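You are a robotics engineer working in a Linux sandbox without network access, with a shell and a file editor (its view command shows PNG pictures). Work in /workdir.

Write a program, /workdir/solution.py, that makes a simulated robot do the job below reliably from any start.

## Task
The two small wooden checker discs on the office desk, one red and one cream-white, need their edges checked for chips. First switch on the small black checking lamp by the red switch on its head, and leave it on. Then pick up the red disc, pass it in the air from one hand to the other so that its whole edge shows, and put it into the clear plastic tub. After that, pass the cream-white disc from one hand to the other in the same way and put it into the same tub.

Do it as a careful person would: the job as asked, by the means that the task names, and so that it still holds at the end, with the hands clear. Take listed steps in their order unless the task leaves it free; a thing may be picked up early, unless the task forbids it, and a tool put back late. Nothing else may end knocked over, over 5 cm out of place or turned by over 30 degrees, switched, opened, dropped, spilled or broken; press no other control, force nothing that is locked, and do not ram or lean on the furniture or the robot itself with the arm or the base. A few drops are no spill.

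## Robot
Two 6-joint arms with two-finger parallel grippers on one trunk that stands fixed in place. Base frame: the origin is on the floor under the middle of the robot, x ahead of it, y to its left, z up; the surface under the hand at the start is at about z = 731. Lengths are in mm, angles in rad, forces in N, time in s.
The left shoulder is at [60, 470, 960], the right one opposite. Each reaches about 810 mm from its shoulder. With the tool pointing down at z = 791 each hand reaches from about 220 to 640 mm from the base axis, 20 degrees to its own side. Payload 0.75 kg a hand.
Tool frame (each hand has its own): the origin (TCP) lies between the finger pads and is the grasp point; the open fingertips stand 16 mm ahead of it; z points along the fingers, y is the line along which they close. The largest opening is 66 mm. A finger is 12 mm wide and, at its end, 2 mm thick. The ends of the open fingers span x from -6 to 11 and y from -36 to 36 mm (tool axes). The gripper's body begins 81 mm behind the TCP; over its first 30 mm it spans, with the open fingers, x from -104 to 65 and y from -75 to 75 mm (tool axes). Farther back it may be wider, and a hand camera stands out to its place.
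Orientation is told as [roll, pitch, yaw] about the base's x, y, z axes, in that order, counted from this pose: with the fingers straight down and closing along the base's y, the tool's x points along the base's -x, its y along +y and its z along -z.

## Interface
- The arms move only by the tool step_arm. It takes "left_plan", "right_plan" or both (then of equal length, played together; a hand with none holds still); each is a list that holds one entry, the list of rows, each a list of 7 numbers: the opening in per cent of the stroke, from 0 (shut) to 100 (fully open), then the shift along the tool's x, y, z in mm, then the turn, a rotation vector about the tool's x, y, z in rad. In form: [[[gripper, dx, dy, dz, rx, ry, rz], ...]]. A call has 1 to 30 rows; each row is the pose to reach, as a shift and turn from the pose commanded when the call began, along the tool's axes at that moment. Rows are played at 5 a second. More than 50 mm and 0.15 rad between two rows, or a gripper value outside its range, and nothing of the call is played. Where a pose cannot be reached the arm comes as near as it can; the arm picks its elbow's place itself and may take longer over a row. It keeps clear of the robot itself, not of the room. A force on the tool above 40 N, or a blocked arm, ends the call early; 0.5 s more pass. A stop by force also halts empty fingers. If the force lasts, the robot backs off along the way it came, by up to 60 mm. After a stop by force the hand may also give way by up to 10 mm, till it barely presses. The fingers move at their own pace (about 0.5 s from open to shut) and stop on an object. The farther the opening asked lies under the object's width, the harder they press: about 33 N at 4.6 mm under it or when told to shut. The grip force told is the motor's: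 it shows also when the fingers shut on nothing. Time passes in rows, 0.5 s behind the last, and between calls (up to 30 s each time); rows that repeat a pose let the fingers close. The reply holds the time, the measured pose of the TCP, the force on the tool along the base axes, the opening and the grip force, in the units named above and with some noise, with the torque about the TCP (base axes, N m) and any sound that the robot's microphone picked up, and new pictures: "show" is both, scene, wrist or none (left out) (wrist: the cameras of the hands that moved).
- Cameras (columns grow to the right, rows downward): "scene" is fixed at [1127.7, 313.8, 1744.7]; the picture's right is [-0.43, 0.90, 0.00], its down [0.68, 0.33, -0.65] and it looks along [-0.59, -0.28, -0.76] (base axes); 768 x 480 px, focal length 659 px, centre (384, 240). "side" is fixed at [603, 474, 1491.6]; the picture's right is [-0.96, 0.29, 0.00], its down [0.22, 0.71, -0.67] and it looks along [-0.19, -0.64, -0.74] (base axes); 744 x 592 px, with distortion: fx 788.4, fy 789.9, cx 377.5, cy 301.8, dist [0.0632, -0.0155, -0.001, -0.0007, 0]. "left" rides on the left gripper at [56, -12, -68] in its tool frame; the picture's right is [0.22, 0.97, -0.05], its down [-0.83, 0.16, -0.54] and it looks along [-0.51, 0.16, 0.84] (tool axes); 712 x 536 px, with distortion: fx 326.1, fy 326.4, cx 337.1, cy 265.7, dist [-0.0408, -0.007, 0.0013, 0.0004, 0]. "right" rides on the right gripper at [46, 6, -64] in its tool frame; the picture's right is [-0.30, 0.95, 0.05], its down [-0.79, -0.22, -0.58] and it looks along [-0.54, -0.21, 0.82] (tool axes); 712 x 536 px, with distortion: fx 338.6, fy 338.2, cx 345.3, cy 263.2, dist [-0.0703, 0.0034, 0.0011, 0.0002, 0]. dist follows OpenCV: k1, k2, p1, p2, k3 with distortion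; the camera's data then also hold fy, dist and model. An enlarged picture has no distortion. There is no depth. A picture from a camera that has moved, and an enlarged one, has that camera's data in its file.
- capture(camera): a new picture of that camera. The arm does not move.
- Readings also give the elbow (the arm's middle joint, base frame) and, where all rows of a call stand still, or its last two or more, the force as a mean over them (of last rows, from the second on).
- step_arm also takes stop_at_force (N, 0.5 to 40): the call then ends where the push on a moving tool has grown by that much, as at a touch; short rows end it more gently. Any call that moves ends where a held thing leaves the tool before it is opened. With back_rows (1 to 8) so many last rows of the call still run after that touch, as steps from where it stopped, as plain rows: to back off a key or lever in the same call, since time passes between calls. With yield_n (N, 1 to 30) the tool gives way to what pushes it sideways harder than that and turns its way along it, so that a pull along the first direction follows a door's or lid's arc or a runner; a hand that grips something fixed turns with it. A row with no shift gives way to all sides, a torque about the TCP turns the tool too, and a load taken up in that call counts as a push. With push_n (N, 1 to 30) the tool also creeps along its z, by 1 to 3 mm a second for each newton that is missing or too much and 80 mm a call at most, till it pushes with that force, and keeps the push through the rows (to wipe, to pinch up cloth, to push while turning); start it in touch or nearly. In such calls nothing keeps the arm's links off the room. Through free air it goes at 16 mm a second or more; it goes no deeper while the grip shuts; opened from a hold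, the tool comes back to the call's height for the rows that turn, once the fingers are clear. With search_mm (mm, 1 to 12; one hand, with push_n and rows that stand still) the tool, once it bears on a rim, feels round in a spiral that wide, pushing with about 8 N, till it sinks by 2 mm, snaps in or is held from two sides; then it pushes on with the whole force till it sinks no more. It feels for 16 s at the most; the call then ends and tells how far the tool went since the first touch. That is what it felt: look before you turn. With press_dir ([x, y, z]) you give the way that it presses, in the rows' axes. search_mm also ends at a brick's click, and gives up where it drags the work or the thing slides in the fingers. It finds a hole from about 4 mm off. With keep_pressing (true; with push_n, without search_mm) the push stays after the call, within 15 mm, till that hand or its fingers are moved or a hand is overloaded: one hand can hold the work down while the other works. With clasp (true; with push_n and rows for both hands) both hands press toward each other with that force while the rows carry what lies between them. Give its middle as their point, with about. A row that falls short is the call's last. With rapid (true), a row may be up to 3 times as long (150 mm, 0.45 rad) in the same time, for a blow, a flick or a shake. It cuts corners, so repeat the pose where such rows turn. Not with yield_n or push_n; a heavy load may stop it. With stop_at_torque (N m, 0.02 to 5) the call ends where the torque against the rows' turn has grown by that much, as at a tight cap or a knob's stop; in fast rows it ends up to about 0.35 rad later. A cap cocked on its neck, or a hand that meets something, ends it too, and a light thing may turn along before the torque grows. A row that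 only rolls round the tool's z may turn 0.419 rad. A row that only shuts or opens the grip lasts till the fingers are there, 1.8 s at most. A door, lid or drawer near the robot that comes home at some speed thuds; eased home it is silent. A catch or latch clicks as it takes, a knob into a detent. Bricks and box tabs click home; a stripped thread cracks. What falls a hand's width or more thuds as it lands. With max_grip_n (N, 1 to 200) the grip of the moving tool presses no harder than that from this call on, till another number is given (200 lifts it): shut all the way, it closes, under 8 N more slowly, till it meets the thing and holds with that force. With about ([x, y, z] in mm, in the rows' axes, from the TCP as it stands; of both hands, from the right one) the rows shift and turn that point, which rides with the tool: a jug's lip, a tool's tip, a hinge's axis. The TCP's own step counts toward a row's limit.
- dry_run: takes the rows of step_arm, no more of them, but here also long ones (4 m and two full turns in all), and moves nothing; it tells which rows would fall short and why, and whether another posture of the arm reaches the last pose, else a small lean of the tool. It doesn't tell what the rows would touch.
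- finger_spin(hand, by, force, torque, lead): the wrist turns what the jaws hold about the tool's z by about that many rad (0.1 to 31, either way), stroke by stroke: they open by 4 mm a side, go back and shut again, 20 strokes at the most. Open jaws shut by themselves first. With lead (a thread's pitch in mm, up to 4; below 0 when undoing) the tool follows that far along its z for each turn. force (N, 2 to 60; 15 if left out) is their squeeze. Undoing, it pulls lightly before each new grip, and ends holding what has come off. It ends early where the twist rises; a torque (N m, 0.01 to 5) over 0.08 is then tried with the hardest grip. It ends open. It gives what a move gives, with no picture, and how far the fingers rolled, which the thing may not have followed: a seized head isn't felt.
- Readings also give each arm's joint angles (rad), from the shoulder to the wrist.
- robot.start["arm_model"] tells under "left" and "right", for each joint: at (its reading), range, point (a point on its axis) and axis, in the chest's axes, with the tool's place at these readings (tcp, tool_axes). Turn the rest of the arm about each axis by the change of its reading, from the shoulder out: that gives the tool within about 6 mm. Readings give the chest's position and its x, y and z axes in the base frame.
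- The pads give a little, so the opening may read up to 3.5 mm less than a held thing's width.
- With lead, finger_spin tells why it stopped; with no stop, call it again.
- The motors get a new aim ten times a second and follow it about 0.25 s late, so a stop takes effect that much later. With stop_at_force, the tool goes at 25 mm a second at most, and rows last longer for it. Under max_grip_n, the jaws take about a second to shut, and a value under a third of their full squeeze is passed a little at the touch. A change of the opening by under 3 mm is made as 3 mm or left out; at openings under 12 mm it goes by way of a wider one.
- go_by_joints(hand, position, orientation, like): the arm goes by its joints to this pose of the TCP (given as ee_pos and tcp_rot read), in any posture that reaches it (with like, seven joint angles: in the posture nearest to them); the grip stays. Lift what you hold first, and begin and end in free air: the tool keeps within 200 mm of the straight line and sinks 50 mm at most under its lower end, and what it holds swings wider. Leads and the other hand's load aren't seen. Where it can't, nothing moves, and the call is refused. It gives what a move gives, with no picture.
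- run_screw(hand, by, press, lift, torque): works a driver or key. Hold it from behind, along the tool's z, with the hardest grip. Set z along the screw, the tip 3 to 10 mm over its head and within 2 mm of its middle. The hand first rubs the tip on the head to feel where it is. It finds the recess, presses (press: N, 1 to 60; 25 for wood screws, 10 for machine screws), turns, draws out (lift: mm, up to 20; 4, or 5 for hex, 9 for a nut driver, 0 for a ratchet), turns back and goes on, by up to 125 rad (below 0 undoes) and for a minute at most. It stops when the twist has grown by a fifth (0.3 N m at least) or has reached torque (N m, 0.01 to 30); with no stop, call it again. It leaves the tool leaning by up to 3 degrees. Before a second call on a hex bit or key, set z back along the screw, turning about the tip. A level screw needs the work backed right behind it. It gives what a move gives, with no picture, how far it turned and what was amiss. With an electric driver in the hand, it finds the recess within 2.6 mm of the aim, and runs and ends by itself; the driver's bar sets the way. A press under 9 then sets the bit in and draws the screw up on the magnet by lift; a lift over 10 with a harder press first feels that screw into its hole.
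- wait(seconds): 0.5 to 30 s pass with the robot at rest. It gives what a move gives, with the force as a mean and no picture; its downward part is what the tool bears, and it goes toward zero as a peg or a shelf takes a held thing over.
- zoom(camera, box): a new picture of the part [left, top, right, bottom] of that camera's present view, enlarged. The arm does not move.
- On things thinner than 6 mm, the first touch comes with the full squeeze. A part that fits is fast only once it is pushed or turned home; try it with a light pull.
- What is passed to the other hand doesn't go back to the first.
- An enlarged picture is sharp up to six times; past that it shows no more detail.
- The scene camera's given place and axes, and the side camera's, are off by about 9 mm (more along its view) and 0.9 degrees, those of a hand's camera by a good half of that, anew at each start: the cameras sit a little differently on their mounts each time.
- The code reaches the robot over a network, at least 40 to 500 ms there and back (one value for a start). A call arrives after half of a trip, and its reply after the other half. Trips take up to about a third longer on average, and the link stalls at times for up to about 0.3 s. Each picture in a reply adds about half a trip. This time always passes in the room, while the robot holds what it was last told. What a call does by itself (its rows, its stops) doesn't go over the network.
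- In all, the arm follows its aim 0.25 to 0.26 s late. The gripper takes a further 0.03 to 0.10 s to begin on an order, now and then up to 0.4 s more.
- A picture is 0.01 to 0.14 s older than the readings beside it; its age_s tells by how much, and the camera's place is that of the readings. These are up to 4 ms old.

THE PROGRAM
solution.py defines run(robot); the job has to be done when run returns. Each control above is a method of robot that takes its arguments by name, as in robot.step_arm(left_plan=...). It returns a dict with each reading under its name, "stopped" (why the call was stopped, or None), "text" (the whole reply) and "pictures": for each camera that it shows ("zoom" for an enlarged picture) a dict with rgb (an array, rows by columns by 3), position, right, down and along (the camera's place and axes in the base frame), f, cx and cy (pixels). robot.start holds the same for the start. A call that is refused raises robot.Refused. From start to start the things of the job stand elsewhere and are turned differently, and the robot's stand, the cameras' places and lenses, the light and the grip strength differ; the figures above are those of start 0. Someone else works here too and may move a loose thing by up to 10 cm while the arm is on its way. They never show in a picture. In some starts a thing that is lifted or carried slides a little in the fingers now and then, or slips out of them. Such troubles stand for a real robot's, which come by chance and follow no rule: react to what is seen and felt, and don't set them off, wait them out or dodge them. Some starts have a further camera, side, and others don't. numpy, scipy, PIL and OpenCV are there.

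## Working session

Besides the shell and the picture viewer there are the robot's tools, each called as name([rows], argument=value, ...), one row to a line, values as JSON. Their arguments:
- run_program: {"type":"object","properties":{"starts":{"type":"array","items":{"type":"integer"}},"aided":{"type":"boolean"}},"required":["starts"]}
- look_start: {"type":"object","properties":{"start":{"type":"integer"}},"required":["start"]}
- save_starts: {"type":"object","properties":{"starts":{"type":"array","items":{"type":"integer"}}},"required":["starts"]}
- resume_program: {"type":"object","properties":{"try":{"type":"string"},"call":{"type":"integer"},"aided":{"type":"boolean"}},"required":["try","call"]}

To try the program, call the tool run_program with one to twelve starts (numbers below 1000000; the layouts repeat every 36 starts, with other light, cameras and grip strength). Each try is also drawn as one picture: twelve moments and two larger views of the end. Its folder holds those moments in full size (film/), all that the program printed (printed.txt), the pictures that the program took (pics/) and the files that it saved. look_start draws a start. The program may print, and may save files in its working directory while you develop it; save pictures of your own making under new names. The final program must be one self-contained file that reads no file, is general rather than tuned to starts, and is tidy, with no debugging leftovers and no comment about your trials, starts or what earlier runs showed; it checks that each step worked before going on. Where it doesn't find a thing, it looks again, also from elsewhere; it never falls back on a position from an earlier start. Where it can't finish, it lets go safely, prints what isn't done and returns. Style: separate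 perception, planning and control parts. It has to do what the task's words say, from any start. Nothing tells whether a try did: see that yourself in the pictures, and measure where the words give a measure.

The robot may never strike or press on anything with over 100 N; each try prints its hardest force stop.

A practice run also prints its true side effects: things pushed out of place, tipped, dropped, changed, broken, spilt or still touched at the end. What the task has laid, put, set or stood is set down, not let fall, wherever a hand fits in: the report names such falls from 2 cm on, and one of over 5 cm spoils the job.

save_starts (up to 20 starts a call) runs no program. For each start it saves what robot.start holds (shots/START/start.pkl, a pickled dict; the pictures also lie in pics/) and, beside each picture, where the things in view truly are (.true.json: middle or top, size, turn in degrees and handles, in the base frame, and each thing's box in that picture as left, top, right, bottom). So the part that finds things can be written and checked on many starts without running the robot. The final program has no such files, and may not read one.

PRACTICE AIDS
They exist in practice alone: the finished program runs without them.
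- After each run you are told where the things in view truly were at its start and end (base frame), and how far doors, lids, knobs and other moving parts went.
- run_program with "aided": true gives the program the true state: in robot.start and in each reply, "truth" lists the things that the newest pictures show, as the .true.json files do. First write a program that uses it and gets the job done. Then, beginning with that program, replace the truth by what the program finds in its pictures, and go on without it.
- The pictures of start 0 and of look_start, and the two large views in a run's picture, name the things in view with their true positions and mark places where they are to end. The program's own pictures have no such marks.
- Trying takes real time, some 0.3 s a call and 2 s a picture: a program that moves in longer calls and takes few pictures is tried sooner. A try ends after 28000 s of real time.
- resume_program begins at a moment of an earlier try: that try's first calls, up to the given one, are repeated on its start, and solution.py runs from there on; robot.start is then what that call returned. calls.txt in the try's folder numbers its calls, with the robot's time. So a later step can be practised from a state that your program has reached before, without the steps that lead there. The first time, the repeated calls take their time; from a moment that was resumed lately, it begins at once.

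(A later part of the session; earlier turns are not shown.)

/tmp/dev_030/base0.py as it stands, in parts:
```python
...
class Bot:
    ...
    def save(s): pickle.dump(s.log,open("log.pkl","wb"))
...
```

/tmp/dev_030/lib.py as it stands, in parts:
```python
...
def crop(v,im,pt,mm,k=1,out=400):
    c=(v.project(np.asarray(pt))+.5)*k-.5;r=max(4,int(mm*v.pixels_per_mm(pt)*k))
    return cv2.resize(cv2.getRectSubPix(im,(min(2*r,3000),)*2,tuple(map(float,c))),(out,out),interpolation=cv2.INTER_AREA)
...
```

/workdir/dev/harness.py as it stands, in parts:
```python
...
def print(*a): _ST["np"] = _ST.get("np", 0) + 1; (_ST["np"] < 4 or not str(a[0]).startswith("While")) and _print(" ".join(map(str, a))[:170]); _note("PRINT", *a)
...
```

View /tmp/hand_035.png

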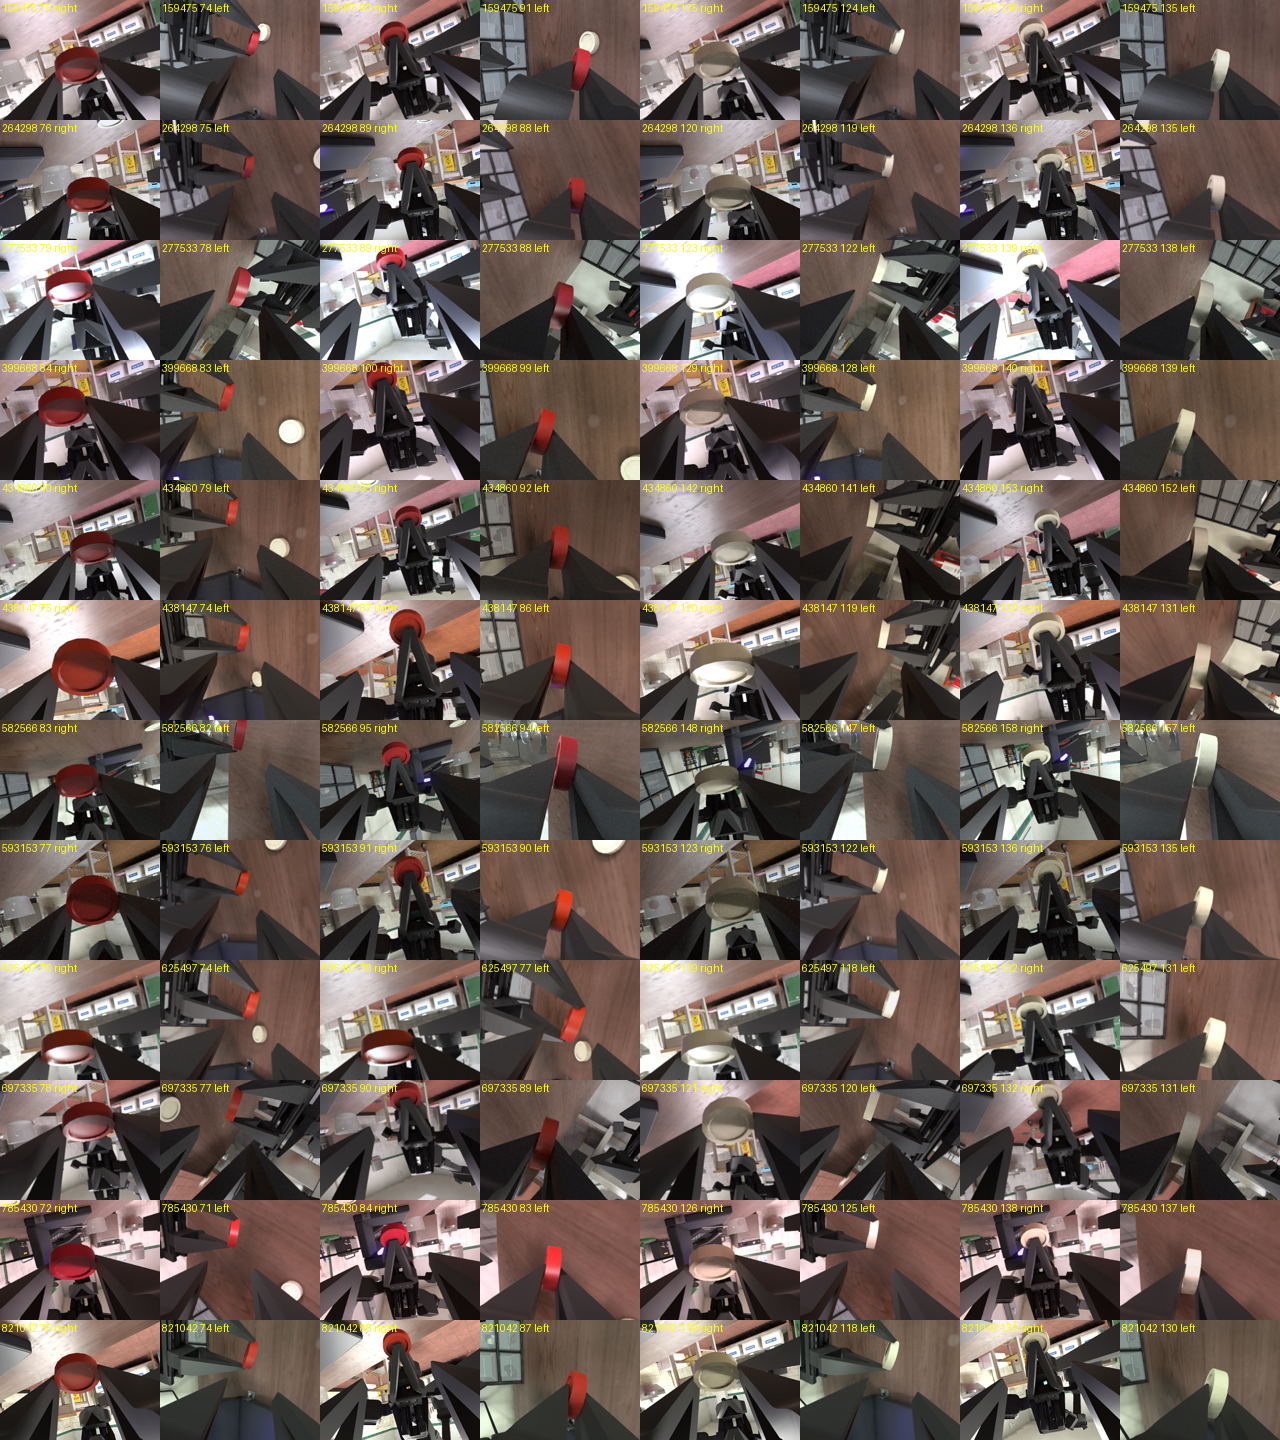

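View /tmp/hand_034.png

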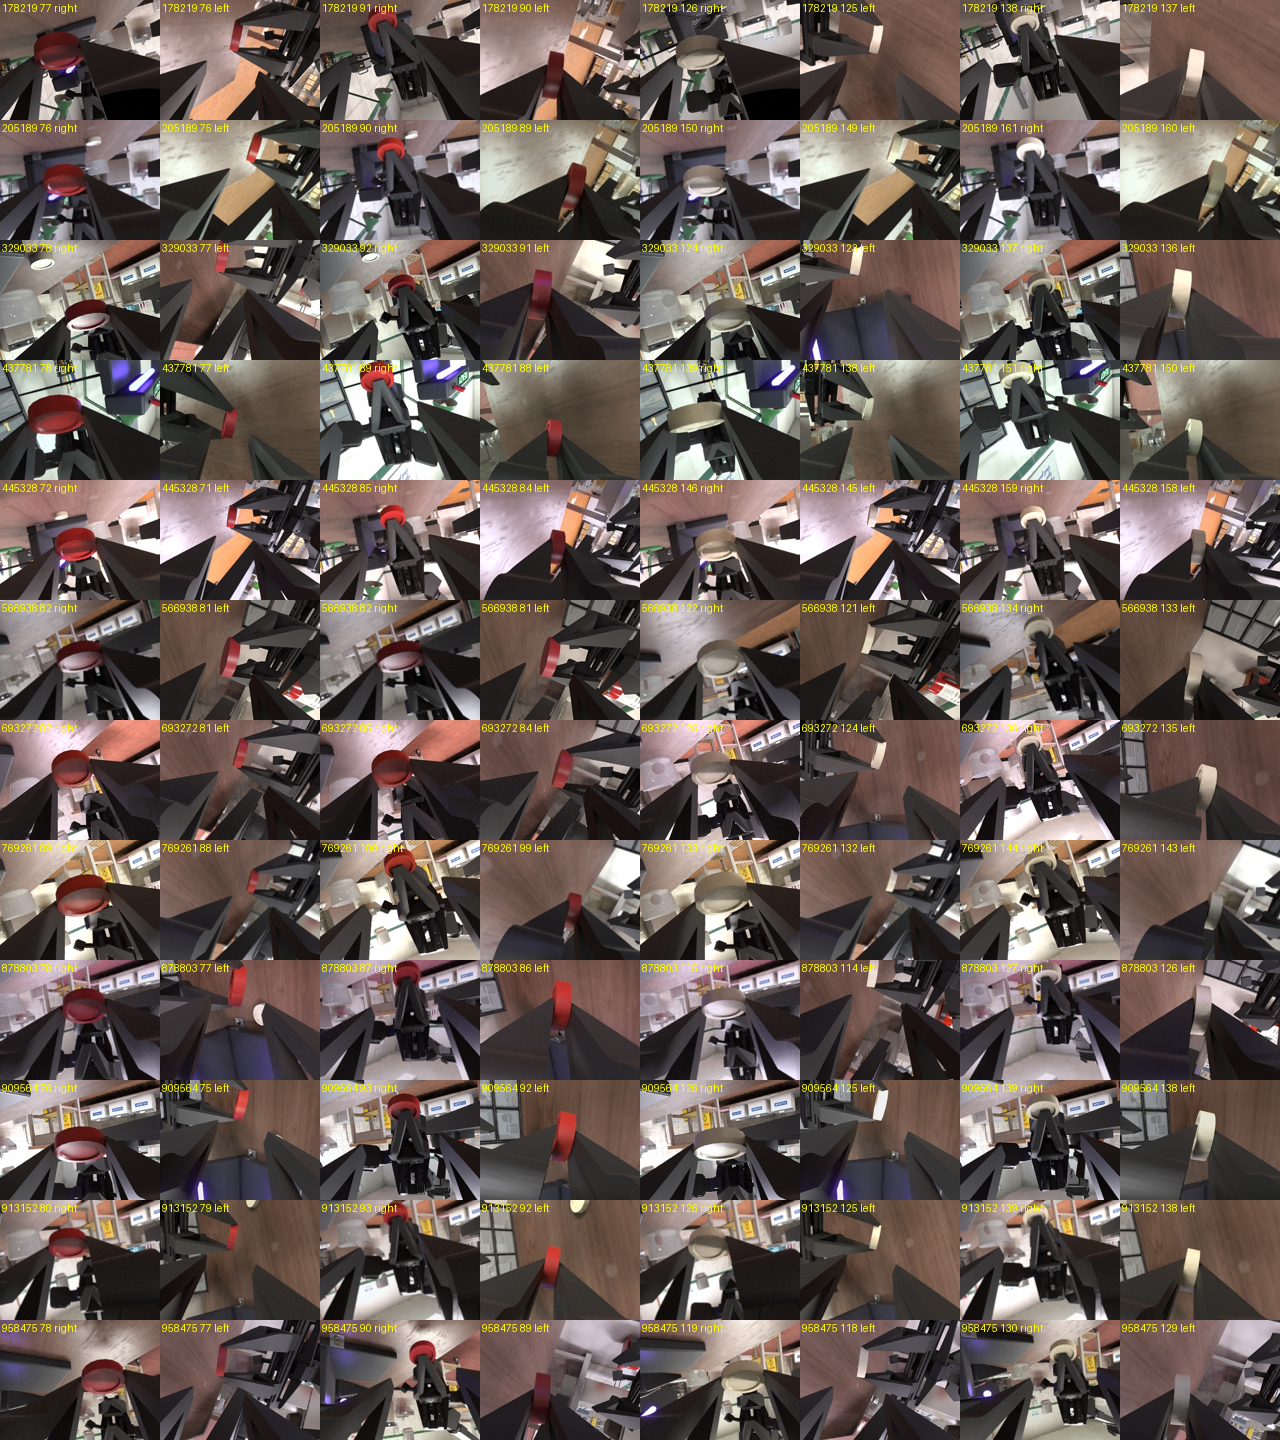

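```bash
cd /workdir && cat > /tmp/mont2.py <<'E'
import glob,os
from PIL import Image,ImageDraw
ds=['runs/035_start625497','runs/034_start566938','runs/034_start693272']
W,H=178,134
M=Image.new('RGB',(W*8,H*3))
for r,d in enumerate(ds):
    ps=[p for p in sorted(glob.glob(d+'/pics/*.png')) if 73<=int(os.path.basename(p)[:3])<=108]
    print(d,[os.path.basename(p) for p in ps])
    for c,p in enumerate(ps[:8]):
        im=Image.open(p).convert('RGB').crop((140,60,580,390)).resize((W,H))
        ImageDraw.Draw(im).text((2,2),d[-6:]+' '+os.path.basename(p)[:-4],fill=(255,255,0))
        M.paste(im,(c*W,r*H))
M.save('/tmp/hand_three.png')
E
python3 /tmp/mont2.py; cmp solution.py runs/035_start625497/solution.py && cmp solution.py runs/034_start566938/solution.py && echo "same file as in both runs"
```

```text
runs/035_start625497 ['074_left.png', '075_right.png', '077_left.png', '078_right.png', '085_left.png', '087_right.png', '092_left.png', '100_left.png', '102_left.png', '106_right.png']
runs/034_start566938 ['077_left.png', '079_right.png', '081_left.png', '082_right.png', '089_left.png', '091_right.png', '096_left.png', '104_left.png', '107_left.png']
runs/034_start693272 ['081_left.png', '082_right.png', '084_left.png', '085_right.png', '092_left.png', '094_right.png', '099_left.png', '107_left.png']
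same file as in both runs
```

View /tmp/hand_three.png

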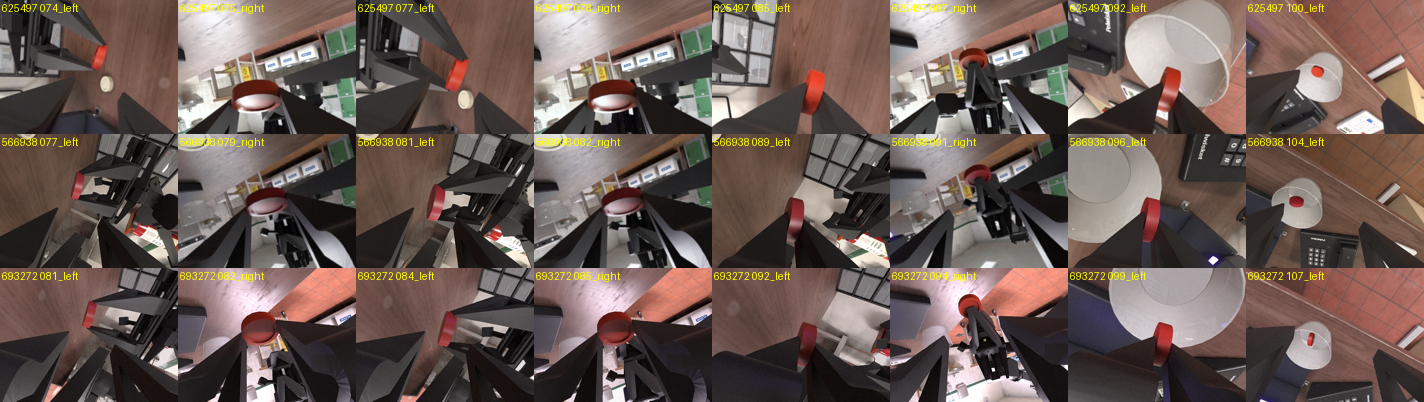

